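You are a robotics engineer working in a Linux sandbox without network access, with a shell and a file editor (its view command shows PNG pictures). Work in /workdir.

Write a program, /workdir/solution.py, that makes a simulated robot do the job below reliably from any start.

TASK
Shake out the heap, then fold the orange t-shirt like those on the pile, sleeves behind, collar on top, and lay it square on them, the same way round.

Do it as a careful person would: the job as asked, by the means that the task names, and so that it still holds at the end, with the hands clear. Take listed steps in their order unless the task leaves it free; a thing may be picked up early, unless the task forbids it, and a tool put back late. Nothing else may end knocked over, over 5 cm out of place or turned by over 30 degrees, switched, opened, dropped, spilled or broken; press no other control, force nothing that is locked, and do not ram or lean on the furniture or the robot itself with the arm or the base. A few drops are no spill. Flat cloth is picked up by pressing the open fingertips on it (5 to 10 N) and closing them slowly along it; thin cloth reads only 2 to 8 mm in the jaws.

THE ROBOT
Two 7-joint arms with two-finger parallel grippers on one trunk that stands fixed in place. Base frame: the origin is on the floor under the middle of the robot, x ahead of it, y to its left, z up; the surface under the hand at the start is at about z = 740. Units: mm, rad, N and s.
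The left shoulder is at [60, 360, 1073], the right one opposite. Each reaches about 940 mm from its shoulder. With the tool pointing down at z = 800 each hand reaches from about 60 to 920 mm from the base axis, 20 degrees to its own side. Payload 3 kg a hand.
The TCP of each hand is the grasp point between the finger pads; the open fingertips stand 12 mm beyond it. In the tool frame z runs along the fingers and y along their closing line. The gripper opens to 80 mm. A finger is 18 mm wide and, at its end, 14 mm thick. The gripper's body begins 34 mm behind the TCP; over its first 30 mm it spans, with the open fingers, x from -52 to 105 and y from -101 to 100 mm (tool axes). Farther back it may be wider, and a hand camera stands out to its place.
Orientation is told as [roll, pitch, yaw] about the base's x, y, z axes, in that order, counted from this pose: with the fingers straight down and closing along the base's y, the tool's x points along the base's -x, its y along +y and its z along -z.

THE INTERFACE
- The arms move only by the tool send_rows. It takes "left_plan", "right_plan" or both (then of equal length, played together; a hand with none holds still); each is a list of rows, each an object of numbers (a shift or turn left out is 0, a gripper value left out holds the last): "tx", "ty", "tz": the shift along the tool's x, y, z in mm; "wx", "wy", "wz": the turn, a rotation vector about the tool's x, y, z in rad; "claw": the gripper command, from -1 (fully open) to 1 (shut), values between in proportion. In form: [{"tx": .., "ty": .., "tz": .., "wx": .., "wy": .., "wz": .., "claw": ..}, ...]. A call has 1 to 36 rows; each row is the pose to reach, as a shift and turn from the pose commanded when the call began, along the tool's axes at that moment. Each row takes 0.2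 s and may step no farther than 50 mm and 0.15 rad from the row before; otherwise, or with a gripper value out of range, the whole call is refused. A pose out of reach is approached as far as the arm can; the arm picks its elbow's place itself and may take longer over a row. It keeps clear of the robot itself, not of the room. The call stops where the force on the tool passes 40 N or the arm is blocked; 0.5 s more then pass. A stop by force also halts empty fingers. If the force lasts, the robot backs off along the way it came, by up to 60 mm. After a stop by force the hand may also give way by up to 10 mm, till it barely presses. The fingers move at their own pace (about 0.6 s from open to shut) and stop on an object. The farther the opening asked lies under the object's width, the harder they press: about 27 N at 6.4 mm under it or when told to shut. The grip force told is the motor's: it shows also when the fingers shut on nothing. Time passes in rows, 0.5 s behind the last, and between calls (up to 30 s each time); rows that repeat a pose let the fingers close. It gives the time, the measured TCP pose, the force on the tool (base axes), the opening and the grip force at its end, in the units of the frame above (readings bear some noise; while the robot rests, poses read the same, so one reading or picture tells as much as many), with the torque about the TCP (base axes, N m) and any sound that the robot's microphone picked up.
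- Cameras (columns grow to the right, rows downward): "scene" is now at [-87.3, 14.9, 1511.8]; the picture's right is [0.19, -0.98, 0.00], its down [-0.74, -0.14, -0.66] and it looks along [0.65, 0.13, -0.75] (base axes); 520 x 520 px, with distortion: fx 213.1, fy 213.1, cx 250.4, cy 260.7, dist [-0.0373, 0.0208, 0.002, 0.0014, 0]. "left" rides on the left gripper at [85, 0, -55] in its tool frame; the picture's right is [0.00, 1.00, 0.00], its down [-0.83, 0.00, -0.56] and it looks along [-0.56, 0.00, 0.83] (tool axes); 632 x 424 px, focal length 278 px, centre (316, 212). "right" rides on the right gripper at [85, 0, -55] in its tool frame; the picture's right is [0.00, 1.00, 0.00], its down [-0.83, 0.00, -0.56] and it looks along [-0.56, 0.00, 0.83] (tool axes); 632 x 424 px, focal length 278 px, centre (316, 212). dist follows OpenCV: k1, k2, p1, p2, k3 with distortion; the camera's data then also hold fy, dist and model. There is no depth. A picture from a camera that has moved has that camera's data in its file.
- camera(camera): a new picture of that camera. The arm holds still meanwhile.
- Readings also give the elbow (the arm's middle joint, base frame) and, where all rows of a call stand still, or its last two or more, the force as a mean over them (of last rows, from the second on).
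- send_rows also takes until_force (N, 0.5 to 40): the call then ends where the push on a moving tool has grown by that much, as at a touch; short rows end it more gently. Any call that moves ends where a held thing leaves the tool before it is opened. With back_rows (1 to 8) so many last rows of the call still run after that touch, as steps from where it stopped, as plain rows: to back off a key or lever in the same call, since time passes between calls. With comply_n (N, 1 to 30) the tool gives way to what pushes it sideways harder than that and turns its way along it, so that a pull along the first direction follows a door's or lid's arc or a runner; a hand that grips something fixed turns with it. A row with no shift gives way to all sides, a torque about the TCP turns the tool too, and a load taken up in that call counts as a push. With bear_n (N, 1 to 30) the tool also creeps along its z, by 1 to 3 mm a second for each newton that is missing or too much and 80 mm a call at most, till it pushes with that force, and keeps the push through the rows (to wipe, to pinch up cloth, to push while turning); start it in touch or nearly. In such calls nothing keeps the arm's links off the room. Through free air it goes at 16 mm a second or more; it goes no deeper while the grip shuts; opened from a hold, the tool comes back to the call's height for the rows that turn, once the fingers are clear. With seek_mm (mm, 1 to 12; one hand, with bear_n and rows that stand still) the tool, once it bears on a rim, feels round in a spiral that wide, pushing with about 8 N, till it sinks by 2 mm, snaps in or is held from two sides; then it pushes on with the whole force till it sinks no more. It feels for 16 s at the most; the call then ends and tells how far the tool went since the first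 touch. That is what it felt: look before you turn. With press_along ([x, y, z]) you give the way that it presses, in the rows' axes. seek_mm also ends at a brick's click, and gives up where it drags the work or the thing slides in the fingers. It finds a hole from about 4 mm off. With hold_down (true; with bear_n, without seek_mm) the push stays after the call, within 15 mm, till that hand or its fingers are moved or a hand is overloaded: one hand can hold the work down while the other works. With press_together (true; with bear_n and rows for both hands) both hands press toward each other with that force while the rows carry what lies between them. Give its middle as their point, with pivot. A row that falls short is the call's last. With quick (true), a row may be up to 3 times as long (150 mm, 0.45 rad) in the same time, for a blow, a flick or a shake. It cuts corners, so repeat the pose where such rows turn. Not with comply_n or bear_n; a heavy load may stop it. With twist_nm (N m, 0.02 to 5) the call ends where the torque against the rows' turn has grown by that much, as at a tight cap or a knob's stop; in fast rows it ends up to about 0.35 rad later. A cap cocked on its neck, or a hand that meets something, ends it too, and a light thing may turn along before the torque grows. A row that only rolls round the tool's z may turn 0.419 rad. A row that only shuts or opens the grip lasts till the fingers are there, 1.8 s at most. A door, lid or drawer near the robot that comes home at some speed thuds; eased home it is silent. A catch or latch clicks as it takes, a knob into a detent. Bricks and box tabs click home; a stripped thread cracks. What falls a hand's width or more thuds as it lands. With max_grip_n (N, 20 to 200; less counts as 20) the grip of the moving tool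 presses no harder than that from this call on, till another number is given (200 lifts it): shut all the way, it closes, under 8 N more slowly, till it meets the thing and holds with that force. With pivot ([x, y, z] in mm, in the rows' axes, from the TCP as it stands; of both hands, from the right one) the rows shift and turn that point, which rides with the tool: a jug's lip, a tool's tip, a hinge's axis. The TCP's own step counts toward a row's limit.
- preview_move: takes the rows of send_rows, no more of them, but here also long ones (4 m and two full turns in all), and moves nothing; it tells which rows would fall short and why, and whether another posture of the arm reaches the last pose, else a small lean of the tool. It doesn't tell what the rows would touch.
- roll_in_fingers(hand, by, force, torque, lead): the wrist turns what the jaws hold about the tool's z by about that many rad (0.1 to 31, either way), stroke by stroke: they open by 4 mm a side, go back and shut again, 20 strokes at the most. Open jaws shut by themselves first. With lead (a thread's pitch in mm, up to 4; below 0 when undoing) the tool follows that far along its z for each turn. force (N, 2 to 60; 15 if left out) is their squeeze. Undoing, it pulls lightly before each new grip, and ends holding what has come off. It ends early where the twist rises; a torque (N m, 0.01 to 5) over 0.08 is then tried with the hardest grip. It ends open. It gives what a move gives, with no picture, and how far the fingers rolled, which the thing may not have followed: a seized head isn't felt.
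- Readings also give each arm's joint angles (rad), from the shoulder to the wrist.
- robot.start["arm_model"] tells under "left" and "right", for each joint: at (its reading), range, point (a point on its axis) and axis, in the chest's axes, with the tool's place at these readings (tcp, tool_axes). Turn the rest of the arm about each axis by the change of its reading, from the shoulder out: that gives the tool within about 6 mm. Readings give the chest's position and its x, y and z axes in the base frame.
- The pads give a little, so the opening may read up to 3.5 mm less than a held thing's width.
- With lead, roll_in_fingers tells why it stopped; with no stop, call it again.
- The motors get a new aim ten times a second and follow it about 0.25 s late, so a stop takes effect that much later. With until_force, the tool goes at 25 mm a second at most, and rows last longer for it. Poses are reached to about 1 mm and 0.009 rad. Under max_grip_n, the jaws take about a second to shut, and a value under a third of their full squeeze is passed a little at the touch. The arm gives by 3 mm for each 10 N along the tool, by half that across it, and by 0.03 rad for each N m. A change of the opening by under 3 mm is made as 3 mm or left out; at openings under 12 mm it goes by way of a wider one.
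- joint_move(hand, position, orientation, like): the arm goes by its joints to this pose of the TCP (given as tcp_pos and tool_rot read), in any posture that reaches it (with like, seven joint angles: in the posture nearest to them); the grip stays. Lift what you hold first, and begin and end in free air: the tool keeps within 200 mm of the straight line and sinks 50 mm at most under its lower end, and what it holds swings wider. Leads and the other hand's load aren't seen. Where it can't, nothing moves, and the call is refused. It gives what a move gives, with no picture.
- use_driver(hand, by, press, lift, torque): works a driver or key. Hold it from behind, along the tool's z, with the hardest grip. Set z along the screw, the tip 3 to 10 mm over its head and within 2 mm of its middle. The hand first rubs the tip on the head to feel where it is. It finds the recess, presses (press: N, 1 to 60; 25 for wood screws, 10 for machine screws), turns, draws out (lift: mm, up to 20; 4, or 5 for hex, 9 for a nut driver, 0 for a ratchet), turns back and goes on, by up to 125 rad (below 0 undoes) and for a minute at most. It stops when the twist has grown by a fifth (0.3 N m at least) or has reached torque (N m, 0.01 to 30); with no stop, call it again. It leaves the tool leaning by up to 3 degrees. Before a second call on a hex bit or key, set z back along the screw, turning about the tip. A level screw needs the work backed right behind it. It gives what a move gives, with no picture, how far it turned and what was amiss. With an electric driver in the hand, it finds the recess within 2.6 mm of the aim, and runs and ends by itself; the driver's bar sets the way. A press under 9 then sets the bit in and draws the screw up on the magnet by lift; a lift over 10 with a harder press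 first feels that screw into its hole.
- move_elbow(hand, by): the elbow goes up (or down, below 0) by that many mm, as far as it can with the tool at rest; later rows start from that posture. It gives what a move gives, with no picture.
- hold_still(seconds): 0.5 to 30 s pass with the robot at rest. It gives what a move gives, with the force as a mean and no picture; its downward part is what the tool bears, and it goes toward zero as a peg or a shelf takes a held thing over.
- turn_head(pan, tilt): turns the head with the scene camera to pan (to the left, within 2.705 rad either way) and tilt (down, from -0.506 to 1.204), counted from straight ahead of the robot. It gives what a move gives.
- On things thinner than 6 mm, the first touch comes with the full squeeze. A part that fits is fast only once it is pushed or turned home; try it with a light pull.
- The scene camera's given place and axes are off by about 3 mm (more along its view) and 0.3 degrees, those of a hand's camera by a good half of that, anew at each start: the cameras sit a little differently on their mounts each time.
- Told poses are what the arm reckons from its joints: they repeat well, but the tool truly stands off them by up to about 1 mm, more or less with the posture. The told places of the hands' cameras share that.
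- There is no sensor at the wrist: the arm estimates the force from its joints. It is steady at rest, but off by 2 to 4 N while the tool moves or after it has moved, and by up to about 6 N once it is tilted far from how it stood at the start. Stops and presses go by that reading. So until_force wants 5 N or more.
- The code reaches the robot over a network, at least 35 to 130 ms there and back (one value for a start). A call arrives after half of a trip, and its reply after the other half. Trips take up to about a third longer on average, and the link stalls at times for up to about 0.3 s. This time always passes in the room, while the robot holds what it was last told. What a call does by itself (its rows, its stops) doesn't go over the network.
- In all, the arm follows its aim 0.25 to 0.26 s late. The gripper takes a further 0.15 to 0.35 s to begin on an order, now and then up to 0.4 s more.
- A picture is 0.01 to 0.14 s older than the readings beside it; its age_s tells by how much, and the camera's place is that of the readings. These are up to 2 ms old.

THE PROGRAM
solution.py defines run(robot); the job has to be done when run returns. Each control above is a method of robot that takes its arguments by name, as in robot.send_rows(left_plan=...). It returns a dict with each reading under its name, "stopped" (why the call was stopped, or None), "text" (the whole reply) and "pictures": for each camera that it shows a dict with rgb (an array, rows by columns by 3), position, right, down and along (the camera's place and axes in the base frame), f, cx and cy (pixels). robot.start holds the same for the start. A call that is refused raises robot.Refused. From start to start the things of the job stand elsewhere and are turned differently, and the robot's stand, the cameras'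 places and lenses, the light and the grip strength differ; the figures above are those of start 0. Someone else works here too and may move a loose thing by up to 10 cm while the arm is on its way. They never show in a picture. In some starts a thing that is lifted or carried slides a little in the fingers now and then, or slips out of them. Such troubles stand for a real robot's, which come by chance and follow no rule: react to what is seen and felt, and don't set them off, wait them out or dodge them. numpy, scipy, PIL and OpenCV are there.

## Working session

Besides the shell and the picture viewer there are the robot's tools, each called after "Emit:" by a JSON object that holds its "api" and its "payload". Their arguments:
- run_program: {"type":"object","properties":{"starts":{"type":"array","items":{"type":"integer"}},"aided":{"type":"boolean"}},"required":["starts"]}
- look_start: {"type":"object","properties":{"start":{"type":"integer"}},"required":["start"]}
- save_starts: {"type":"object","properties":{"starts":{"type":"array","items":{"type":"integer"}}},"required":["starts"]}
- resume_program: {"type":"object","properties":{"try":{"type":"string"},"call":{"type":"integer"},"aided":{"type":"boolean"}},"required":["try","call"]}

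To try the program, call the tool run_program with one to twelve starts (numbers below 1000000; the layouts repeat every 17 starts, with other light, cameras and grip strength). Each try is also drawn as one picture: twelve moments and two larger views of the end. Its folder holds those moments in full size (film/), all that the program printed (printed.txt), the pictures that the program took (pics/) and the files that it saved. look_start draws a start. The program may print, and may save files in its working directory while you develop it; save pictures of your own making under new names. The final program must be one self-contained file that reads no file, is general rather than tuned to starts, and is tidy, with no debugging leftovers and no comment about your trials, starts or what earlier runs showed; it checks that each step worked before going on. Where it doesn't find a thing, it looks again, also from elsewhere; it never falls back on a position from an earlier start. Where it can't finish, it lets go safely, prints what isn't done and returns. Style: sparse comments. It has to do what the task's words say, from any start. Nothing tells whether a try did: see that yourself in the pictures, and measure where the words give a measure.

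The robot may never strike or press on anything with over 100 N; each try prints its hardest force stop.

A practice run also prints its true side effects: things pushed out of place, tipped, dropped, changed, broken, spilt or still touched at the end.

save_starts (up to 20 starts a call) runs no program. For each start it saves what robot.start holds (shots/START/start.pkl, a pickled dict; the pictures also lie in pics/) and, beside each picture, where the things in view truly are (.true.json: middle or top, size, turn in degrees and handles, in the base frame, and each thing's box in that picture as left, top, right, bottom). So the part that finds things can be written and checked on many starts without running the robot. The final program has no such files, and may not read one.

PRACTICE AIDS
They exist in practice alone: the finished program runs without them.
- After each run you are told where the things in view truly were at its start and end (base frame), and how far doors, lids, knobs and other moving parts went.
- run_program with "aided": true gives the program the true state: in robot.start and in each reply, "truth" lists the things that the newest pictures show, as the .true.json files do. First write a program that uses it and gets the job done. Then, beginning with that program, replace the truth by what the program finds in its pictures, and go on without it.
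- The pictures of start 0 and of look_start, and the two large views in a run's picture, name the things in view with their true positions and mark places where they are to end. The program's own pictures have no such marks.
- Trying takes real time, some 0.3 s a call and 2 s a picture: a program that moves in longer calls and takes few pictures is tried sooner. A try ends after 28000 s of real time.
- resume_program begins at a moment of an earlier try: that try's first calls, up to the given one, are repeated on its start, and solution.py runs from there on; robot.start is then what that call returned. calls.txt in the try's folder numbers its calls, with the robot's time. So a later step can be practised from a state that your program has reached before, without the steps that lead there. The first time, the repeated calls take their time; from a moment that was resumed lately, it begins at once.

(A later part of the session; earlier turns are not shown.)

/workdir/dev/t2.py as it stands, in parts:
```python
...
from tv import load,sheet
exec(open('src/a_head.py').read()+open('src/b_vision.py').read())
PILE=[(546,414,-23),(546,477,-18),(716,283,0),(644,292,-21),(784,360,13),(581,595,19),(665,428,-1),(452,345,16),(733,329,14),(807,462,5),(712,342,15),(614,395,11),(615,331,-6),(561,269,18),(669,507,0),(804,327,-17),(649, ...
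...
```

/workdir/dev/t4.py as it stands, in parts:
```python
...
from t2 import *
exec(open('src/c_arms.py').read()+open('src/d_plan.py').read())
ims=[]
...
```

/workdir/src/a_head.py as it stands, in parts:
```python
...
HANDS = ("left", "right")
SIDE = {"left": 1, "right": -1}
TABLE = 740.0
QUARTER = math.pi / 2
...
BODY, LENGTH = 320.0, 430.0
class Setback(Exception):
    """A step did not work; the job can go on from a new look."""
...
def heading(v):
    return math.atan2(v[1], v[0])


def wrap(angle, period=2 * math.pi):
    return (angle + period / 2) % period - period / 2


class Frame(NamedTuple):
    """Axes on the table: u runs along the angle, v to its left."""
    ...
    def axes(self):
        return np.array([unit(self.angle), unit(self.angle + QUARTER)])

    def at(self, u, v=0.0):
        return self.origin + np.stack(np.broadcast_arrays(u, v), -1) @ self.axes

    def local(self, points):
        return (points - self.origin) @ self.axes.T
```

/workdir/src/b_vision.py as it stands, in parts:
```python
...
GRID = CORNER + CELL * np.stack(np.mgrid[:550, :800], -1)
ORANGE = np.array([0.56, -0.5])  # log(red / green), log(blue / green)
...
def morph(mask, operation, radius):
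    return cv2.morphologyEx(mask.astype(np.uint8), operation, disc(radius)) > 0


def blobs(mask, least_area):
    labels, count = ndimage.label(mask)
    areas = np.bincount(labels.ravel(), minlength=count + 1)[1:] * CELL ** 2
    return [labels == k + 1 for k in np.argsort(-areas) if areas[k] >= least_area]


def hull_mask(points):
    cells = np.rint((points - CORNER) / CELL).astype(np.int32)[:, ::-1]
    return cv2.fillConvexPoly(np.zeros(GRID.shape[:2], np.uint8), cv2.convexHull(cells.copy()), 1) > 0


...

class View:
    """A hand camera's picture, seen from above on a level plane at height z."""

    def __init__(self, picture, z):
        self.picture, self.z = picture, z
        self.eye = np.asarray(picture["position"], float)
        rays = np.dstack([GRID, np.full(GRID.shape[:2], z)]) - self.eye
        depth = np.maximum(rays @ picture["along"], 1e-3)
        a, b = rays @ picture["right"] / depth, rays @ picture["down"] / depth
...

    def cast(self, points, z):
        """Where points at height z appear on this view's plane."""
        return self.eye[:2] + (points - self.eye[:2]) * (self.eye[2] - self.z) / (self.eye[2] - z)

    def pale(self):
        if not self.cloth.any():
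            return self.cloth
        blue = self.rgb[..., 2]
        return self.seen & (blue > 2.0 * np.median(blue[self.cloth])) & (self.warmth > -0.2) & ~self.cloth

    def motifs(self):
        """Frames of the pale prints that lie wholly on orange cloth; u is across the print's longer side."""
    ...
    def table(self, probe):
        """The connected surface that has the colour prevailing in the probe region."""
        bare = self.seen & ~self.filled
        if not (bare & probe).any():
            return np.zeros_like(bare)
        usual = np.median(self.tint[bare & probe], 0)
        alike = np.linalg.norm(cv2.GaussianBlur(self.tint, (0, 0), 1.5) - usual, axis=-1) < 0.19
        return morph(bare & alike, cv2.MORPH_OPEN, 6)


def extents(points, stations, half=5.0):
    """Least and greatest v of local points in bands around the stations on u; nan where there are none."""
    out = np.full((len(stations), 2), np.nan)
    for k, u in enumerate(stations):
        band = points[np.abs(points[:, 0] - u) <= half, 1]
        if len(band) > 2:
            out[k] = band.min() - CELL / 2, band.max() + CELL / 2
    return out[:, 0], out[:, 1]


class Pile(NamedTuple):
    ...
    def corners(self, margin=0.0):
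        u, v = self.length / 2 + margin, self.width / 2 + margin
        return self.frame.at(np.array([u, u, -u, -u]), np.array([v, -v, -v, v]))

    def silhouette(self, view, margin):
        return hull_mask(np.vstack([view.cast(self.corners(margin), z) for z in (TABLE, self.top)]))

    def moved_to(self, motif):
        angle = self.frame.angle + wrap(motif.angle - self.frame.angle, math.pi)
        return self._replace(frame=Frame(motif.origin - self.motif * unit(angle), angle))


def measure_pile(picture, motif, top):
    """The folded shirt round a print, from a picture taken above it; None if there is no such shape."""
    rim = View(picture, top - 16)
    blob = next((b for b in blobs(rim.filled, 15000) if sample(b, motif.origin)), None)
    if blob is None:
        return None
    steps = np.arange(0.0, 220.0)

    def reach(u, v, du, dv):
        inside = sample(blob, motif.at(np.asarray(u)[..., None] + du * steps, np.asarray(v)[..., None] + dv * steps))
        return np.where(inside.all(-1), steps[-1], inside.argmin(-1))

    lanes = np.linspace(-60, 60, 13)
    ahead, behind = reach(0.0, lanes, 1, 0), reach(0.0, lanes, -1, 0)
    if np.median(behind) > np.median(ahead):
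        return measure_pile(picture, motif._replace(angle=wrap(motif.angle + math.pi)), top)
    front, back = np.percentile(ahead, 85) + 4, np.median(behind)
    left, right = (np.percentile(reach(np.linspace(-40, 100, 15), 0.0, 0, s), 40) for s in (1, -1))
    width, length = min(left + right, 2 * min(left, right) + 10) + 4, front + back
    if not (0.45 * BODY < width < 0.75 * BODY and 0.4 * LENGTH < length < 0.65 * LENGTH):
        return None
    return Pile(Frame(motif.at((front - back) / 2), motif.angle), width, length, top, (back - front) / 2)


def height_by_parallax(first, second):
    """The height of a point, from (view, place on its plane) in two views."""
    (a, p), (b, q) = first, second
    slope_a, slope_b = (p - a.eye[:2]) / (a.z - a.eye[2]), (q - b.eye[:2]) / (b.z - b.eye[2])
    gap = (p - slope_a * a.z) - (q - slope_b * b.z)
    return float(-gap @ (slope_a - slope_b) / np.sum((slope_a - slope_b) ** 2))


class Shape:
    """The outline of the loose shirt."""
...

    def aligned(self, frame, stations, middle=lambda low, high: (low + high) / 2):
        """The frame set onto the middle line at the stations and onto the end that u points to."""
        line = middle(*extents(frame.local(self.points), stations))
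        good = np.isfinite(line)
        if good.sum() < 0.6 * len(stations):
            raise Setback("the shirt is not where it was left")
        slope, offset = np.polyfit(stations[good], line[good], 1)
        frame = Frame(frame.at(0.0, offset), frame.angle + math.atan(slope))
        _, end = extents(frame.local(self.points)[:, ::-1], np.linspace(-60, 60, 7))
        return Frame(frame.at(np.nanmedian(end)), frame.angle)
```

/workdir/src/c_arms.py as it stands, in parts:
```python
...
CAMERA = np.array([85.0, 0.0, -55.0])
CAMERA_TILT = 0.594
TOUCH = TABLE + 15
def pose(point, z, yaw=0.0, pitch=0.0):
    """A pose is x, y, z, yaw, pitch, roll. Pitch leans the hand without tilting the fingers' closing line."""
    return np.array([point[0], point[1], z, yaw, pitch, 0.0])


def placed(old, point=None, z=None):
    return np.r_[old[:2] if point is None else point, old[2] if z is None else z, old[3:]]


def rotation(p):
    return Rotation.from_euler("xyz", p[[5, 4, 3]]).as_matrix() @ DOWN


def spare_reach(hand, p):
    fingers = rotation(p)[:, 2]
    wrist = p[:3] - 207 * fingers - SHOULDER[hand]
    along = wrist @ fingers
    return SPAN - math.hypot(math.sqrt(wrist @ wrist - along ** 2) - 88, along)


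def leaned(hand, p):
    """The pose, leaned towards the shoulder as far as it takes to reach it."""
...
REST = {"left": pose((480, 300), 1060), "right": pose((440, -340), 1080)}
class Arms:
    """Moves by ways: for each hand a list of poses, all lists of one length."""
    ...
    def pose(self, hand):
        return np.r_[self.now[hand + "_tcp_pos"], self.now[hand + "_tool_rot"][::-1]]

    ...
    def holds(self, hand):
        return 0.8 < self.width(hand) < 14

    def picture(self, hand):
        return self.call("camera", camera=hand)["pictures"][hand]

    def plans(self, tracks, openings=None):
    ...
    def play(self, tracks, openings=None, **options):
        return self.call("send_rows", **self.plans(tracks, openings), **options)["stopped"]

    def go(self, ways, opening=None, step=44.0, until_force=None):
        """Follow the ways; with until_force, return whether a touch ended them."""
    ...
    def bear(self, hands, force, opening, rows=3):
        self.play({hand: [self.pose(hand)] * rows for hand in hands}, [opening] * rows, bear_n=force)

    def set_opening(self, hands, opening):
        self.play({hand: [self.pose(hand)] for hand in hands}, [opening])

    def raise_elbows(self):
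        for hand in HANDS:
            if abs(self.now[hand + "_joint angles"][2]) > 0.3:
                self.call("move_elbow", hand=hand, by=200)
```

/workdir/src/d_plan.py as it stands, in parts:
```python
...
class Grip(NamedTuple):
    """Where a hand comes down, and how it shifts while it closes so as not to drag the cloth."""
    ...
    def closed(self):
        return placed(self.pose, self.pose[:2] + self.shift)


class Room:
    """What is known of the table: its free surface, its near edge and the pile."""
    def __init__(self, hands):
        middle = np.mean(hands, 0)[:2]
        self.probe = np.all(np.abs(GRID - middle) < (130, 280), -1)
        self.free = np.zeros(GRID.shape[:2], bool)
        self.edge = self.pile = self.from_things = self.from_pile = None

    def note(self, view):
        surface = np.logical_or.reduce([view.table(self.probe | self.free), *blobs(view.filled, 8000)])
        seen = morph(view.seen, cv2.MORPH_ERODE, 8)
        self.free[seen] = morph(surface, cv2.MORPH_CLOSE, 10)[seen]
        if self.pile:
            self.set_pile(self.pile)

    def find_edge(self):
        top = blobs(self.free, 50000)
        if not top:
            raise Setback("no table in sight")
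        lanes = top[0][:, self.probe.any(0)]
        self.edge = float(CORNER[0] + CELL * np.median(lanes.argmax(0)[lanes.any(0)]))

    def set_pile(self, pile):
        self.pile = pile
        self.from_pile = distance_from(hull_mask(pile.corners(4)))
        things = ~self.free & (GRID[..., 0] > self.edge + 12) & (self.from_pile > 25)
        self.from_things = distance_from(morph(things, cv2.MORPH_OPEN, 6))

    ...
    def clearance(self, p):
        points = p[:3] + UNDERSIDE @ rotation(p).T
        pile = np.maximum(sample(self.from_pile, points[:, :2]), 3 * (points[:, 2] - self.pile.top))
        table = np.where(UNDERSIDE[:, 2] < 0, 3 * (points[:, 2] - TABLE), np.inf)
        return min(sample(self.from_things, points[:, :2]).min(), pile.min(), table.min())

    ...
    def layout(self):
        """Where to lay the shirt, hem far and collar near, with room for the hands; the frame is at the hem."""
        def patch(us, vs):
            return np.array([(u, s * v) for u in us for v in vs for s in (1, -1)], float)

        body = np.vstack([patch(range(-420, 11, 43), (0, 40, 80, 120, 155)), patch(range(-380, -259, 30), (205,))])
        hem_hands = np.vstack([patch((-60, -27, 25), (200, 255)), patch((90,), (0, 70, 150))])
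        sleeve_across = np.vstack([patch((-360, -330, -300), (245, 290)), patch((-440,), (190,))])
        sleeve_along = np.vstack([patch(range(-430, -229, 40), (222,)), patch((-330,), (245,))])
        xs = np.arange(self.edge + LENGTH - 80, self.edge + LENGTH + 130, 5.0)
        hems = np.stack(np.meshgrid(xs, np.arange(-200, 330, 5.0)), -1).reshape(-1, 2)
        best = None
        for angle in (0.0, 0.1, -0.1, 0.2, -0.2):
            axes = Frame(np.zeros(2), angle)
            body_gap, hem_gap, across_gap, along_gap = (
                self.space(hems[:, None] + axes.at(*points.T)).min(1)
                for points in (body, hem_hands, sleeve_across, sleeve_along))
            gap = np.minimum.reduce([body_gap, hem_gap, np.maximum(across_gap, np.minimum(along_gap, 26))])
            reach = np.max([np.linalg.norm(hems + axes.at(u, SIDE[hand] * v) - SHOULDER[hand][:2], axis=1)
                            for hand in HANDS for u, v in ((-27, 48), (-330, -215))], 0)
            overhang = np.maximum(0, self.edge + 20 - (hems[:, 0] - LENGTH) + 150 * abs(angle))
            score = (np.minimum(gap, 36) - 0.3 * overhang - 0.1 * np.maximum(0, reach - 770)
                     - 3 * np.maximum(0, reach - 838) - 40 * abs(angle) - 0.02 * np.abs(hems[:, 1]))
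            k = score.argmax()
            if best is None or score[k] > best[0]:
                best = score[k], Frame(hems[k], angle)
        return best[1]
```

```bash
cd /workdir; sed -n '/^def run/,$p' runs/019_start0/solution.py; python3 - <<'E'
s=open('src/d_plan.py').read()
s=s.replace("np.minimum(along_gap, 26)","np.minimum(along_gap, 18)")
s=s.replace('''        self.edge = self.pile = self.from_things = self.from_pile = None''','''        self.edge = self.wall = self.pile = self.from_things = self.from_pile = None''')
s=s.replace('''    def find_edge(self):''','''    def find_edges(self):''')
s=s.replace('''[lanes.any(0)]))
''','''[lanes.any(0)]))
        self.wall = float(np.percentile(GRID[top[0]][:, 1], 99.5))
''')
open('src/d_plan.py','w').write(s)

s=open('src/b_vision.py').read()
old=s[s.index("class View:"):s.index("    def cast(self")]
new='''def is_orange(tint):
    red, blue = tint[..., 0], tint[..., 1]
    return (red > 0.39) & (blue < -0.2) & (blue > -0.3 - 1.1 * red)


def colours(picture):
    """Per pixel: the tint, with the camera's colour cast taken out, and the brightness of blue."""
    rgb = cv2.GaussianBlur(picture["rgb"].astype(np.float32), (0, 0), 0.8)
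    level = np.log(rgb + 3)
    tint = level[..., [0, 2]] - level[..., [1]]
    cloth = is_orange(tint)
    if cloth.sum() > 500:
        tint -= np.clip(np.median(tint[cloth], 0) - ORANGE, -0.13, 0.13)
    return np.dstack([tint, rgb[..., 2]])


def newly_covered(before, after):
    """The pixels of a fixed camera that showed bare table and now show cloth."""
    old = colours(before)
    bare = old[..., 0] - old[..., 1] < -0.22
    return int(ndimage.binary_opening(bare & is_orange(colours(after)), np.ones((2, 2))).sum())


class View:
    """A hand camera's picture, seen from above on a level plane at height z."""

    def __init__(self, picture, z):
        self.picture, self.z = picture, z
        self.eye = np.asarray(picture["position"], float)
        rays = np.dstack([GRID, np.full(GRID.shape[:2], z)]) - self.eye
        depth = np.maximum(rays @ picture["along"], 1e-3)
        a, b = rays @ picture["right"] / depth, rays @ picture["down"] / depth
        column, row = picture["cx"] + picture["f"] * a, picture["cy"] + picture["f"] * b
        rows, columns = picture["rgb"].shape[:2]
        fingers = (b > 0.25) & (np.abs(a) > 0.32) & (np.abs(a) < 0.32 + 1.2 * b)
        self.seen = (column > 1) & (column < columns - 2) & (row > 1) & (row < rows - 2) & ~fingers
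        layers = cv2.remap(colours(picture), column.astype(np.float32), row.astype(np.float32), cv2.INTER_LINEAR)
        self.tint, self.blue = layers[..., :2], layers[..., 2]
        self.warmth = self.tint[..., 0] - self.tint[..., 1]
        sure = morph(self.seen & is_orange(self.tint), cv2.MORPH_OPEN, 2)
        self.cloth = sure | (morph(sure, cv2.MORPH_DILATE, 4) & self.seen & (self.warmth > 0.35))
        self.filled = ndimage.binary_fill_holes(self.cloth)

'''
s=s.replace(old,new)
s=s.replace('''        blue = self.rgb[..., 2]
        return self.seen & (blue > 2.0 * np.median(blue[self.cloth]))''','''        return self.seen & (self.blue > 2.0 * np.median(self.blue[self.cloth]))''')
s=s.replace("cv2.GaussianBlur(self.tint, (0, 0), 1.5)","cv2.GaussianBlur(self.tint.copy(), (0, 0), 1.5)")
old=s[s.index("    def aligned(self"):]
new='''    def sides(self, frame, stations):
        """How far the cloth reaches to the left (key 1) and to the right (key -1) of the frame's u axis."""
        low, high = extents(frame.local(self.points), stations)
        return {1: high, -1: -low}

    def ends(self, frame):
        """Least and greatest u near the frame's axis."""
        low, high = extents(frame.local(self.points)[:, ::-1], np.linspace(-65, 65, 11))
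        if np.isnan(high).sum() > 5:
            raise Setback("the shirt is not where it was left")
        return np.nanpercentile(low, 15), np.nanmedian(high)

    def aligned(self, frame, depth, side=0, half=0.0):
        """The frame, set on the end that u points to and on the middle line of the cloth behind it.

        With a side, that line is taken to run half a width from this side's edge.
        """
        stations = np.linspace(-25, -depth, 12)
        frame = Frame(frame.at(0.0, frame.local(self.centre)[1]), frame.angle)
        for _ in range(3):
            frame = Frame(frame.at(self.ends(frame)[1]), frame.angle)
            reach = self.sides(frame, stations)
            line = side * (reach[side] - half) if side else (reach[1] - reach[-1]) / 2
            good = np.isfinite(line)
            if good.sum() < 7:
                raise Setback("the shirt has lost its shape")
            slope, offset = np.polyfit(stations[good], line[good], 1)
            frame = Frame(frame.at(0.0, offset), frame.angle + math.atan(slope))
        return frame

'''
s=s.replace(old,new)
open('src/b_vision.py','w').write(s)
E
cat > src/e_job.py <<'E'

# ---------------------------------------------------------------- the job

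SURVEY = ((470, 320), (760, 320), (760, 50), (470, 50))
HEM_INSET = 22.0


def other(hand):
    return HANDS[1 - HANDS.index(hand)]


def by_hand(steps):
    return {hand: [step[hand] for step in steps] for hand in steps[0]}


def arc(start, target, z, points):
    """The way of a pinched edge up and over to the target."""
    travel = target - start[:2]
    return [placed(start, start[:2] + travel * (s / 2 + (1 - math.cos(math.pi * s)) / 4),
                   start[2] + s * (z - start[2]) + 0.4 * np.linalg.norm(travel) * math.sin(math.pi * s))
            for s in np.linspace(0, 1, points + 1)[1:]]


def vantage(point, height):
    """A pose of the left hand that shows the point in the part of the picture that the fingers leave free."""
    for pitch in np.arange(0.35, -0.3, -0.05):
        p = pose(point, TABLE + height, 0.0, pitch)
        p[0] -= height * math.tan(CAMERA_TILT - pitch - 0.2)
        p[:3] -= rotation(p) @ CAMERA
        if spare_reach("left", p) > 8:
            break
    return p


class Job:
    def __init__(self, robot):
        self.arms = Arms(robot)
        self.room = Room([self.arms.pose(hand) for hand in HANDS])
        self.spot = np.mean(SURVEY, 0)
        self.shape = self.scene = None
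        self.last_tips = []
        self.way_out = {}
        self.to_do = "finding the shirt and the pile"

    def do(self):
        self.survey()
        for _ in range(5):
            try:
                self.to_do = "shaking out, folding and stacking the shirt"
                frame = self.shake_out()
                self.to_do = "folding and stacking the shirt"
                frame = self.fold_sides(frame)
                frame = self.fold_in_half(frame)
                self.to_do = "laying the shirt square on the pile"
                self.stack(frame)
                self.to_do = None
                return
            except Setback as why:
                print("starting over:", why)
                self.let_go()

    # -------- looking

    def look(self, point, height, z):
        y = np.clip(point[1], -40, self.room.wall - 160) if self.room.wall else point[1]
        self.arms.go({"left": [vantage((point[0], y), height)], "right": [REST["right"]]}, opening=80)
        self.arms.raise_elbows()
        return View(self.arms.picture("left"), z)

    def survey(self):
        views = [self.look(point, 480, TABLE + 4) for point in SURVEY]
        for view in views:
            self.room.note(view)
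        self.room.find_edges()
        self.find_pile(views)

    def find_pile(self, views):
        """The pile is a print on a folded shirt that lies well above the table."""
        guess = TABLE + 35
        views = [View(view.picture, guess) for view in views]
        sightings = [(view, motif.origin) for view in views for motif in view.motifs()]
        for _, point in sightings:
            close = self.look(point, 400, guess)
            motif = nearest(close.motifs(), point, 50)
            if motif is None:
                continue
            first = max((s for s in sightings if np.linalg.norm(s[1] - point) < 50),
                        key=lambda s: np.linalg.norm(s[0].eye - close.eye))
            if np.linalg.norm(first[0].eye[:2] - close.eye[:2]) < 120:
                aside = self.look(point - (0, 180), 400, guess)
                first = aside, (nearest(aside.motifs(), point, 50) or motif).origin
            height = height_by_parallax(first, (close, motif.origin))
            if TABLE + 20 < height < TABLE + 160 and self.measure_pile(close, motif.origin, height + 6):
                return
        raise Setback("no pile of folded shirts in sight")

    def measure_pile(self, view, near, top):
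        motif = nearest(View(view.picture, top - 6).motifs(), near, 30)
        pile = motif and folded_shirt(view.picture, motif, top)
        if pile:
            self.room.set_pile(pile)
        return pile

    def pile_has_moved(self, view):
        pile = self.room.pile
        footprint = hull_mask(view.cast(pile.corners(-12), pile.top - 16)) & view.seen
        return footprint.sum() > 2000 and (~view.cloth & ~view.pale() & ~view.filled)[footprint].mean() > 0.04

    def shirt(self, z=TABLE + 4):
        """The shirt's outline from above; it is looked at anew if it has been touched since."""
        if self.shape is None:
            for spot in (self.spot, *SURVEY):
                self.shape = self.shirt_near(spot, z)
                if self.shape:
                    break
            else:
                raise Setback("the shirt is not on the table")
            self.scene = self.arms.picture("scene")
        return self.shape

    def shirt_near(self, spot, z):
        shape = None
        for height in (520, 540, 580):
            view = self.look(spot, height, z)
            if self.pile_has_moved(view):
                self.survey()
                view = self.look(spot, height, z)
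            self.room.note(view)
            found = blobs(morph(view.filled & ~self.room.pile.silhouette(view, 5), cv2.MORPH_OPEN, 6), 7000)
            if not found:
                break
            shape = Shape(found[0], view)
            self.spot = (shape.points.min(0) + shape.points.max(0)) / 2
            whole = not (morph(shape.mask, cv2.MORPH_DILATE, 10) & ~view.seen).any()
            if whole and np.linalg.norm(self.spot - spot) < 70:
                break
            spot = self.spot
        return shape

    # -------- pinching and letting go

    def approach(self, grips, hover):
        """A hand that has to pass under the other arm comes in low, from its own side."""
        ways = {}
        for hand, grip in grips.items():
            above = placed(grip.pose, z=hover)
            via = placed(above, z=hover + 120)
            if other(hand) in grips:
                offset = (grip.pose - grips[other(hand)].pose)[:2]
                if offset[0] < -120 and SIDE[hand] * offset[1] < 150:
                    via = placed(above, above[:2] + (0, SIDE[hand] * 230 - offset[1]), hover + 50)
            ways[hand] = [via, above]
        return ways

    def choose(self, options, hover, then=lambda grips: {}):
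        """The best grips, one for each hand, that the arms can take and carry on with."""
        pairs = sorted(itertools.product(*(found[:10] for found in options.values())),
                       key=lambda pair: sum(grip.cost for grip in pair))
        for pair in pairs[:60]:
            grips = dict(zip(options, pair))
            later = then(grips)
            if self.arms.fits({hand: way + [grips[hand].pose] + later.get(hand, [])
                               for hand, way in self.approach(grips, hover).items()}):
                return grips
        raise Setback("the shirt cannot be reached where it lies")

    def rest(self):
        self.arms.go({hand: [REST[hand]] for hand in HANDS}, opening=80)
        self.arms.raise_elbows()

    def pinch(self, grips, hover, opening, force=7.0):
        arms = self.arms
        self.shape = None
        ways = self.approach(grips, hover)
        self.way_out = {hand: way[0] for hand, way in ways.items()}
        arms.go(ways, opening)
        if newly_covered(self.scene, arms.picture("scene")) > 60:
            raise Setback("something has been moved")
        arms.go({hand: [placed(grip.pose, z=grip.pose[2] + 35)] for hand, grip in grips.items()}, step=25)
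        arms.go({hand: [placed(grip.pose, z=grip.pose[2] + 5)] for hand, grip in grips.items()}, until_force=force + 2)
        arms.bear(grips, force, opening)
        shares = np.linspace(0, 1, 7)[1:]
        arms.play({hand: [placed(arms.pose(hand), arms.pose(hand)[:2] + s * grip.shift) for s in shares]
                   for hand, grip in grips.items()}, opening * (1 - shares), bear_n=force)
        self.check_hold(grips)

    def check_hold(self, hands):
        for hand in hands:
            if not self.arms.holds(hand):
                raise Setback(f"no cloth in the {hand} hand")

    def release(self, hands, opening, sweep=(0.0, 0.0)):
        arms = self.arms
        arms.set_opening(hands, opening)
        ends = {hand: placed(arms.pose(hand), arms.pose(hand)[:2] + sweep, arms.pose(hand)[2] + 3) for hand in hands}
        arms.go({hand: [end, placed(end, z=max(end[2] + 60, TABLE + 110))] for hand, end in ends.items()})
        self.withdraw()

    def withdraw(self):
        """Back to rest; a hand under the other arm leaves first, and sideways."""
        now = {hand: self.arms.pose(hand) for hand in HANDS}
        ways = self.approach({hand: Grip(p, None, 0) for hand, p in now.items()}, 0)
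        self.arms.go({hand: [placed(now[hand], ways[hand][0][:2], max(now[hand][2], TABLE + 200)), REST[hand]]
                      for hand in HANDS}, opening=80)
        self.arms.raise_elbows()

    def let_go(self):
        """Put down whatever is held, and clear the hands away."""
        arms = self.arms
        self.shape = None
        holding = [hand for hand in HANDS if arms.holds(hand) and arms.pose(hand)[2] > TABLE + 200]
        if len(holding) == 1:
            try:
                self.trail(holding[0])
            except Setback:
                pass
        arms.set_opening(HANDS, 45)
        arms.go({hand: [placed(arms.pose(hand), z=max(arms.pose(hand)[2], TABLE + 130))] for hand in HANDS})
        self.withdraw()

    def trail(self, hand):
        """Lay out on the free table what hangs from one hand."""
        arms, frame = self.arms, self.airing_place()
        here = arms.pose(hand)
        arms.go({other(hand): [REST[other(hand)]]})
        arms.go({hand: [pose(frame.at(u), TABLE + z, here[3]) for u, z in ((-150, 520), (40, 480), (-300, 50))]})
        self.spot = frame.at(-150)

    # -------- shaking out

    def airing_place(self):
        frame = self.room.layout()
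        return Frame(frame.at(min(-30.0, self.room.edge + 350 - frame.origin[0])), frame.angle)

    def shake_out(self):
        for _ in range(10):
            shape = self.shirt()
            hems = shape.hems()
            try:
                if hems:
                    _, frame, width = hems[0]
                    if self.lies_ready(shape, frame):
                        return shape.aligned(frame, 230)
                    self.spread_by_hem(frame, width)
                else:
                    self.spread_by_tips(shape)
            except Setback as why:
                print("trying again:", why)
                self.let_go()
        raise Setback("the shirt would not lie flat")

    def on_table(self, frame, stations, margin):
        return stations[np.minimum(frame.at(stations, 200)[:, 0], frame.at(stations, -200)[:, 0]) > self.room.edge + margin]

    def lies_ready(self, shape, frame):
        """Flat, face down, hem away from the robot, both sleeves out, and with room for the hands."""
        frame = shape.aligned(frame, 230)
        body = shape.sides(frame, np.linspace(-20, -230, 8))
        sleeves = shape.sides(frame, self.on_table(frame, np.linspace(-280, -340, 4), 10))
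        collar = shape.ends(frame)[0]
        return (abs(wrap(frame.angle)) < 0.45 and not shape.printed
                and all(np.all(np.abs(body[s] - BODY / 2) < 11) for s in (1, -1))
                and all(len(sleeves[s]) and np.all(sleeves[s] > BODY / 2 + 10) for s in (1, -1))
                and (collar < 18 - LENGTH or frame.at(collar)[0] < self.room.edge + 12)
                and all(all(self.side_grips(shape, frame, s).values()) for s in (1, -1)))

    def take_up(self, points, opening, hover):
        """Pinch two points, one for each hand, and hang the shirt from them high over the table."""
        arms = self.arms
        line = heading(points["left"] - points["right"]) - QUARTER
        options = {hand: self.room.grips(hand, points[hand], line - SIDE[hand] * QUARTER) for hand in HANDS}
        grips = self.choose(options, hover)
        place = self.room.layout()
        self.pinch(grips, hover, opening)
        gap = np.linalg.norm(points["left"] - points["right"])
        twist = {hand: np.clip(grips[hand].pose[3] - line + SIDE[hand] * QUARTER, -0.3, 0.3) for hand in HANDS}

        def both(frame, u, z, gap):
            return {hand: pose(frame.at(u, SIDE[hand] * gap / 2), TABLE + z,
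                               frame.angle - SIDE[hand] * QUARTER + twist[hand]) for hand in HANDS}

        start = (points["left"] + points["right"]) / 2
        air = Frame(place.at(np.clip(self.room.edge + 130, 450, 600) - place.origin[0]), place.angle)
        steps = [{hand: placed(arms.pose(hand), z=TABLE + 70) for hand in HANDS}]
        steps += [both(Frame(start + s * (air.origin - start), line + t * (air.angle - line)), 0, z, gap)
                  for s, t, z in ((0.3, 0.5, 190), (0.7, 1, 320), (1, 1, 515))]
        arms.go(by_hand(steps))
        self.check_hold(HANDS)
        return both, air, gap

    def stretch(self, both, air, widest):
        arms = self.arms
        taut = arms.go(by_hand([both(air, 0, 515, widest)]), step=10, until_force=5)
        self.check_hold(HANDS)
        gap = np.linalg.norm((arms.pose("left") - arms.pose("right"))[:2]) - (26 if taut else 0)
        arms.go(by_hand([both(air, 0, 515, gap)]))
        return gap

    def shake(self, both, air, gap):
        swings = [both(air, 40 * s, 515 + 50 * s, gap) for s in (1, -1, 1, -1, 0, 0)]
        self.arms.play({hand: [leaned(hand, p) for p in way] for hand, way in by_hand(swings).items()}, quick=True)
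        self.check_hold(HANDS)

    def spread_by_tips(self, shape):
        """Hang the cloth from two far-apart tips and lay it out, its free end away from the robot."""
        def worth(pair):
            again = all(any(np.linalg.norm(tip - old) < 70 for old in self.last_tips) for tip in pair)
            return np.linalg.norm(pair[0] - pair[1]) - 300 * again

        for pair in sorted(itertools.combinations(shape.tips, 2), key=worth, reverse=True):
            right, left = sorted(pair, key=lambda tip: tip[1])
            points = {"left": shape.inset(left, 25), "right": shape.inset(right, 25)}
            if np.linalg.norm(left - right) > 190 and all(
                    p[0] > self.room.edge + 15 and self.room.grips(hand, p, -SIDE[hand] * QUARTER)
                    for hand, p in points.items()):
                break
        else:
            raise Setback("no two tips of the shirt are in reach")
        frame = self.airing_place()
        both, air, gap = self.take_up(points, 45, TABLE + 150)
        gap = self.stretch(both, air, 580)
        self.shake(both, air, gap)
        narrow = min(gap, 380)
        self.arms.go(by_hand([both(frame, 70, 360, gap), both(frame, 70, 290, gap),
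                              both(frame, -190, 90, (gap + narrow) / 2), both(frame, -280, 55, narrow)]))
        self.last_tips = [self.arms.pose(hand)[:2] for hand in HANDS]
        self.spot = frame.at(-150)
        self.release(HANDS, 40)

    def spread_by_hem(self, hem, width):
        """Hang the shirt from the corners of its hem and draw it out flat, collar near and hem far."""
        right, left = sorted((hem.at(-HEM_INSET, s * (width / 2 - HEM_INSET)) for s in (1, -1)), key=lambda p: p[1])
        frame = self.room.layout()
        both, air, gap = self.take_up({"left": left, "right": right}, 35, TABLE + 130)
        gap = self.stretch(both, air, BODY - 2 * HEM_INSET) if width < 0.93 * BODY else gap + 3
        self.shake(both, air, gap)
        self.arms.go(by_hand([both(frame, -480, 470, gap)]))
        self.arms.go(by_hand([both(frame, -450, 390, gap), both(frame, -90, 60, gap), both(frame, -18, 25, gap)]))
        self.last_tips = [self.arms.pose(hand)[:2] for hand in HANDS]
        self.spot = frame.at(-205)
        self.release(HANDS, 40)

    # -------- folding

    def side_grips(self, shape, frame, side):
        """The hem's corner goes to the hand of that side, the sleeve to the other one."""
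        own = "left" if side > 0 else "right"
        sleeve = self.on_table(frame, np.arange(-330.0, -279, 10), 24)
        stations = np.array([-27, sleeve[0] if len(sleeve) else -280])
        edge = shape.sides(frame, stations)[side]
        if np.isnan(edge).any():
            raise Setback("the shirt has lost its shape")
        return {hand: self.room.grips(hand, frame.at(u, side * (v - inset)), frame.angle, pitch, side * frame.axes[1], 32)
                for hand, u, v, inset, pitch in zip((own, other(own)), stations, edge, (8, 15), (-0.15, -0.35))}

    def fold(self, options, crease, z, points):
        """Carry the pinched edge over the crease; the crease's u axis points at that edge."""
        def ways(grips):
            return {hand: arc(grip.closed, crease.at(*(crease.local(grip.closed[:2]) * (-1, 1))), z[hand], points)
                    for hand, grip in grips.items()}

        grips = self.choose(options, TABLE + 110, ways)
        self.pinch(grips, TABLE + 110, 32)
        self.arms.go(ways(grips))
        self.release(grips, 26, -30 * crease.axes[0])

    def fold_sides(self, frame):
        half = self.room.pile.width / 2 - 2
        body = np.mean(list(self.shirt().sides(frame, np.linspace(-25, -230, 8)).values()))
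        for side, guide in ((1, (230, -1, body)), (-1, (360, 1, None))):
            if guide[2] is None:
                guide = 360, 1, np.nanmean(self.shirt().sides(frame, np.linspace(-25, -360, 12))[1])
            for attempt in range(4):
                shape = self.shirt()
                frame = shape.aligned(frame, *guide)
                excess = shape.sides(frame, self.on_table(frame, np.linspace(-25, -365, 18), 10))[side] - half
                if np.all(np.abs(excess) < 16):
                    break
                if attempt == 3 or not np.nanmax(excess) > 40 or np.nanmin(excess) < -16:
                    raise Setback("a side did not fold straight")
                options = self.side_grips(shape, frame, side)
                own = "left" if side > 0 else "right"
                if excess[0] < 30:
                    del options[own]
                elif excess[-6:].max() < 30:
                    del options[other(own)]
                try:
                    crease = Frame(frame.at(0.0, side * (half + 7)), frame.angle + side * QUARTER)
                    self.fold(options, crease, {own: TABLE + 26, other(own): TABLE + 31}, 6)
                except Setback as why:
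                    print("trying again:", why)
                    self.let_go()
        return frame

    def fold_in_half(self, frame):
        """Bring the hem up behind the collar; the frame returned is at the new fold."""
        pile = self.room.pile
        for attempt in range(4):
            shape = self.shirt(TABLE + 10)
            frame = shape.aligned(frame, 150)
            collar = shape.ends(frame)[0]
            overhangs = frame.at(collar)[0] < self.room.edge + 8
            if -collar < pile.length + 22:
                return frame
            if attempt == 3 or -collar < 320:
                break
            frame = shape.aligned(frame, 310)
            length = LENGTH if overhangs else -shape.ends(frame)[0]
            reach = shape.sides(frame, [-25])
            options = {hand: self.room.grips(hand, frame.at(-13, SIDE[hand] * max(60, reach[SIDE[hand]][0] - 22)),
                                             frame.angle - SIDE[hand] * QUARTER, -0.3, frame.axes[0], 32, twist=0.8)
                       for hand in HANDS}
            crease = Frame(frame.at(pile.length + 4 - length), frame.angle)
            try:
                self.fold(options, crease, dict.fromkeys(HANDS, TABLE + 38), 10)
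                self.spot = crease.at(-pile.length / 2)
            except Setback as why:
                print("trying again:", why)
                self.let_go()
        raise Setback("the shirt did not fold in half")

    # -------- stacking

    def stack(self, frame):
        pile = self.room.pile
        if not self.measure_pile(self.look(pile.frame.origin, 400, pile.top), pile.frame.at(pile.motif), pile.top):
            self.survey()
        self.rest()
        options = self.room.grips("left", frame.at(-18), frame.angle - QUARTER, 0.0, frame.axes[0], 40, TOUCH + 4, 0.3)
        grips = self.choose({"left": options}, TABLE + 130)
        self.pinch(grips, TABLE + 130, 40, 11)
        yaw = grips["left"].pose[3] - frame.angle
        self.arms.go({"left": [pose(frame.at(u), TABLE + z, frame.angle + yaw) for u, z in ((-48, 80), (-95, 160), (-125, 290))]})
        self.check_hold(["left"])
        self.lay_on_pile(yaw)
        self.smooth()
        print("offset", self.offset_on_pile())

    def lay_on_pile(self, yaw):
        """Draw the hanging shirt over the pile from its collar's end, which turns it face up."""
        arms = self.arms

        def over(u, z):
            pile = self.room.pile
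            return pose(pile.frame.at(u), pile.top + z, pile.frame.angle + yaw)

        arms.go({"left": [over(125, 248)]})
        self.check_hold(["left"])
        pile = self.room.pile
        motif = nearest(View(arms.picture("left"), pile.top - 6).motifs(), pile.frame.at(pile.motif), 130)
        if motif and np.linalg.norm(motif.origin - pile.frame.at(pile.motif)) > 10:
            self.room.set_pile(pile.moved_to(motif))
            arms.go({"left": [over(125, 248)]})
        arms.go({"left": [over(118, 208), over(58, 153), over(-22, 78), over(-76, 26)]}, step=30)
        self.check_hold(["left"])
        arms.set_opening(["left"], 36)
        arms.go({"left": [over(-76, 110)]})

    def smooth(self):
        """Spread the collar, and press the fold flat."""
        arms, pile = self.arms, self.room.pile

        def over(u, v, z):
            return pose(pile.frame.at(u, v), pile.top + z, pile.frame.angle)

        arms.go({"left": [over(55, 0, 100), over(55, 0, 24)]}, opening=20)
        arms.play({"left": [arms.pose("left")] * 3}, [40, 60, 80])
        way = [over(55, 0, 80)]
        for v in (-35, 35):
            arms.go({"left": way + [over(14 - pile.length / 2, v, 80), over(14 - pile.length / 2, v, 28)]})
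            arms.bear(["left"], 15, 80, 7)
            way = [over(14 - pile.length / 2, v, 80)]
        arms.go({"left": way + [over(-80, 0, 200)]})

    def offset_on_pile(self):
        pile = self.room.pile
        view = self.look(pile.frame.origin, 400, pile.top + 20)
        motif = nearest(view.motifs(), pile.frame.at(pile.motif), 120)
        if motif is None:
            raise Setback("the shirt's front does not show on the pile")
        return pile.frame.local(pile.moved_to(motif).frame.origin), wrap(motif.angle - pile.frame.angle, math.pi)


def run(robot):
    job = Job(robot)
    try:
        job.do()
    except Setback as why:
        print("giving up:", why)
    try:
        job.let_go() if job.to_do else job.rest()
    except Setback as why:
        print("the hands could not be cleared:", why)
    print(f"not done: {job.to_do}" if job.to_do else "done")
E
python3 - <<'E'
s=open('/workdir/src/b_vision.py').read()
s=s.replace("def measure_pile(picture","def folded_shirt(picture").replace("return measure_pile(picture","return folded_shirt(picture")
s=s.replace('''def extents(points''','''def nearest(frames, point, limit):
    close = [frame for frame in frames if np.linalg.norm(frame.origin - point) < limit]
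    return min(close, key=lambda frame: np.linalg.norm(frame.origin - point), default=None)


def extents(points''')
open('/workdir/src/b_vision.py','w').write(s)
E
cat > src/z_dbg.py <<'E'


# ==== DEV ====
import time, pickle
T0 = time.time()
def _r(v): return [round(float(x)) for x in v]
def _truth(a, name='orange t-shirt'):
    tr = a.now.get('truth')
    if isinstance(tr, dict): tr = tr.get('things')
    return [t for t in tr or [] if t['name'] == name]
LOG = open('log.txt', 'w')
def log(*a):
    print(*a, file=LOG, flush=True)
_print = print
def print(*a, **k):
    _print(*a, **k); k.get('file') or log('PRINT', *a)
N = [0]
_call = Arms.call
def call(self, control, **kw):
    r = _call(self, control, **kw); N[0] += 1; n = self.now
    if control == 'camera':
        t = _truth(self)
        log(N[0], 'camera', kw['camera'], *(('own', [_r(c) for c in t[0]['own_corners']], 'neck', _r(t[0]['neck']), 'open', t[0]['lies_open'], 'top', t[0]['top_z']) if t else ()))
    else:
        log(N[0], control, {k: v for k, v in kw.items() if 'plan' not in k} or '', f"t={n['clock']} real={time.time()-T0:.0f}",
            *(f"{h[0]}:{_r(n[h+'_tcp_pos'])} y{n[h+'_tool_rot'][2]:.2f} p{n[h+'_tool_rot'][1]:.2f} w{n[h+'_width']} Fz{n[h+'_ft_force'][2]:.0f} Ey{n[h+'_elbow'][1]:.0f}" for h in HANDS),
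            r['stopped'] or '', *[t for t in r['text'].split('\n') if 'short' in t or 'heard' in t or 'ound' in t[:20]])
    return r
Arms.call = call
_fits = Arms.fits
def fits(self, ways):
    rows = self.plans({hand: [leaned(hand, p) for p in way] for hand, way in ways.items()})
    t = self.robot.preview_move(**rows)['text']
    log('   preview', {h[0]: np.round(w[2][3:5], 2).tolist() for h, w in ways.items()}, t[:200].replace('\n', ' | '))
    return 'fall short' not in t
Arms.fits = fits
def _wrap(owner, name, show=None):
    f = getattr(owner, name)
    def g(*a, **k):
        if show is None: log('>>', name)
        r = f(*a, **k)
        if show: log('==', name, show(r, *a, **k))
        return r
    setattr(owner, name, g)
for _n in 'survey shake_out spread_by_tips spread_by_hem fold_sides fold_in_half stack smooth let_go trail'.split(): _wrap(Job, _n)
_fr = lambda f: (_r(f.origin), round(f.angle, 3))
_wrap(Room, 'layout', lambda r, s: (_fr(r), 'edge', s.edge, 'wall', s.wall))
_wrap(Job, 'measure_pile', lambda r, *a: r and (_fr(r.frame), _r(r[1:])))
_wrap(Job, 'lies_ready', lambda r, *a: r)
_wrap(Shape, 'hems', lambda r, *a: [(round(h[0], 1), _fr(h[1]), round(h[2])) for h in r[:3]])
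_wrap(Shape, 'aligned', lambda r, s, *a, **k: (_fr(r), 'ends', _r(s.ends(r)), {q: np.nan_to_num(v).round().astype(int).tolist() for q, v in s.sides(r, np.linspace(-25, -405, 20)).items()}))
_wrap(Job, 'choose', lambda r, s, *a: {h: (_r(g.pose[:2]), np.round(g.pose[3:5], 2).tolist(), round(float(s.room.clearance(g.pose)))) for h, g in r.items()})
_nc = newly_covered
def newly_covered(a, b):
    r = _nc(a, b); log('== newly_covered', r); return r
E
cat > mk.sh <<'E'
#!/bin/bash
cd /workdir; cat src/a_head.py src/b_vision.py src/c_arms.py src/d_plan.py src/e_job.py > final.py
cat final.py src/z_dbg.py "$@" > solution.py; python3 -m py_compile solution.py && python3 -m pyflakes final.py 2>/dev/null; wc -l final.py
E
chmod +x mk.sh; ./mk.sh
```

```text
def run(robot):
    a = Arms(robot); rep(a,'start')
    R=orient(-0.4); p=(592,384)
    for w in (20,44):
        a.go({'left':[(Z(p,860),R,claw(w)),(Z(p,806),)]}); rep(a,'down')
        a.play({'left':[(a.pos('left'),R,c) for c in np.linspace(claw(w),-1,6)]}); rep(a,'spread')
        a.go({'left':[(Z(p,880),R)]}); see(a,'right')
        topview(a,590,400,z=1000,pitch=0.6)
1016 final.py
```

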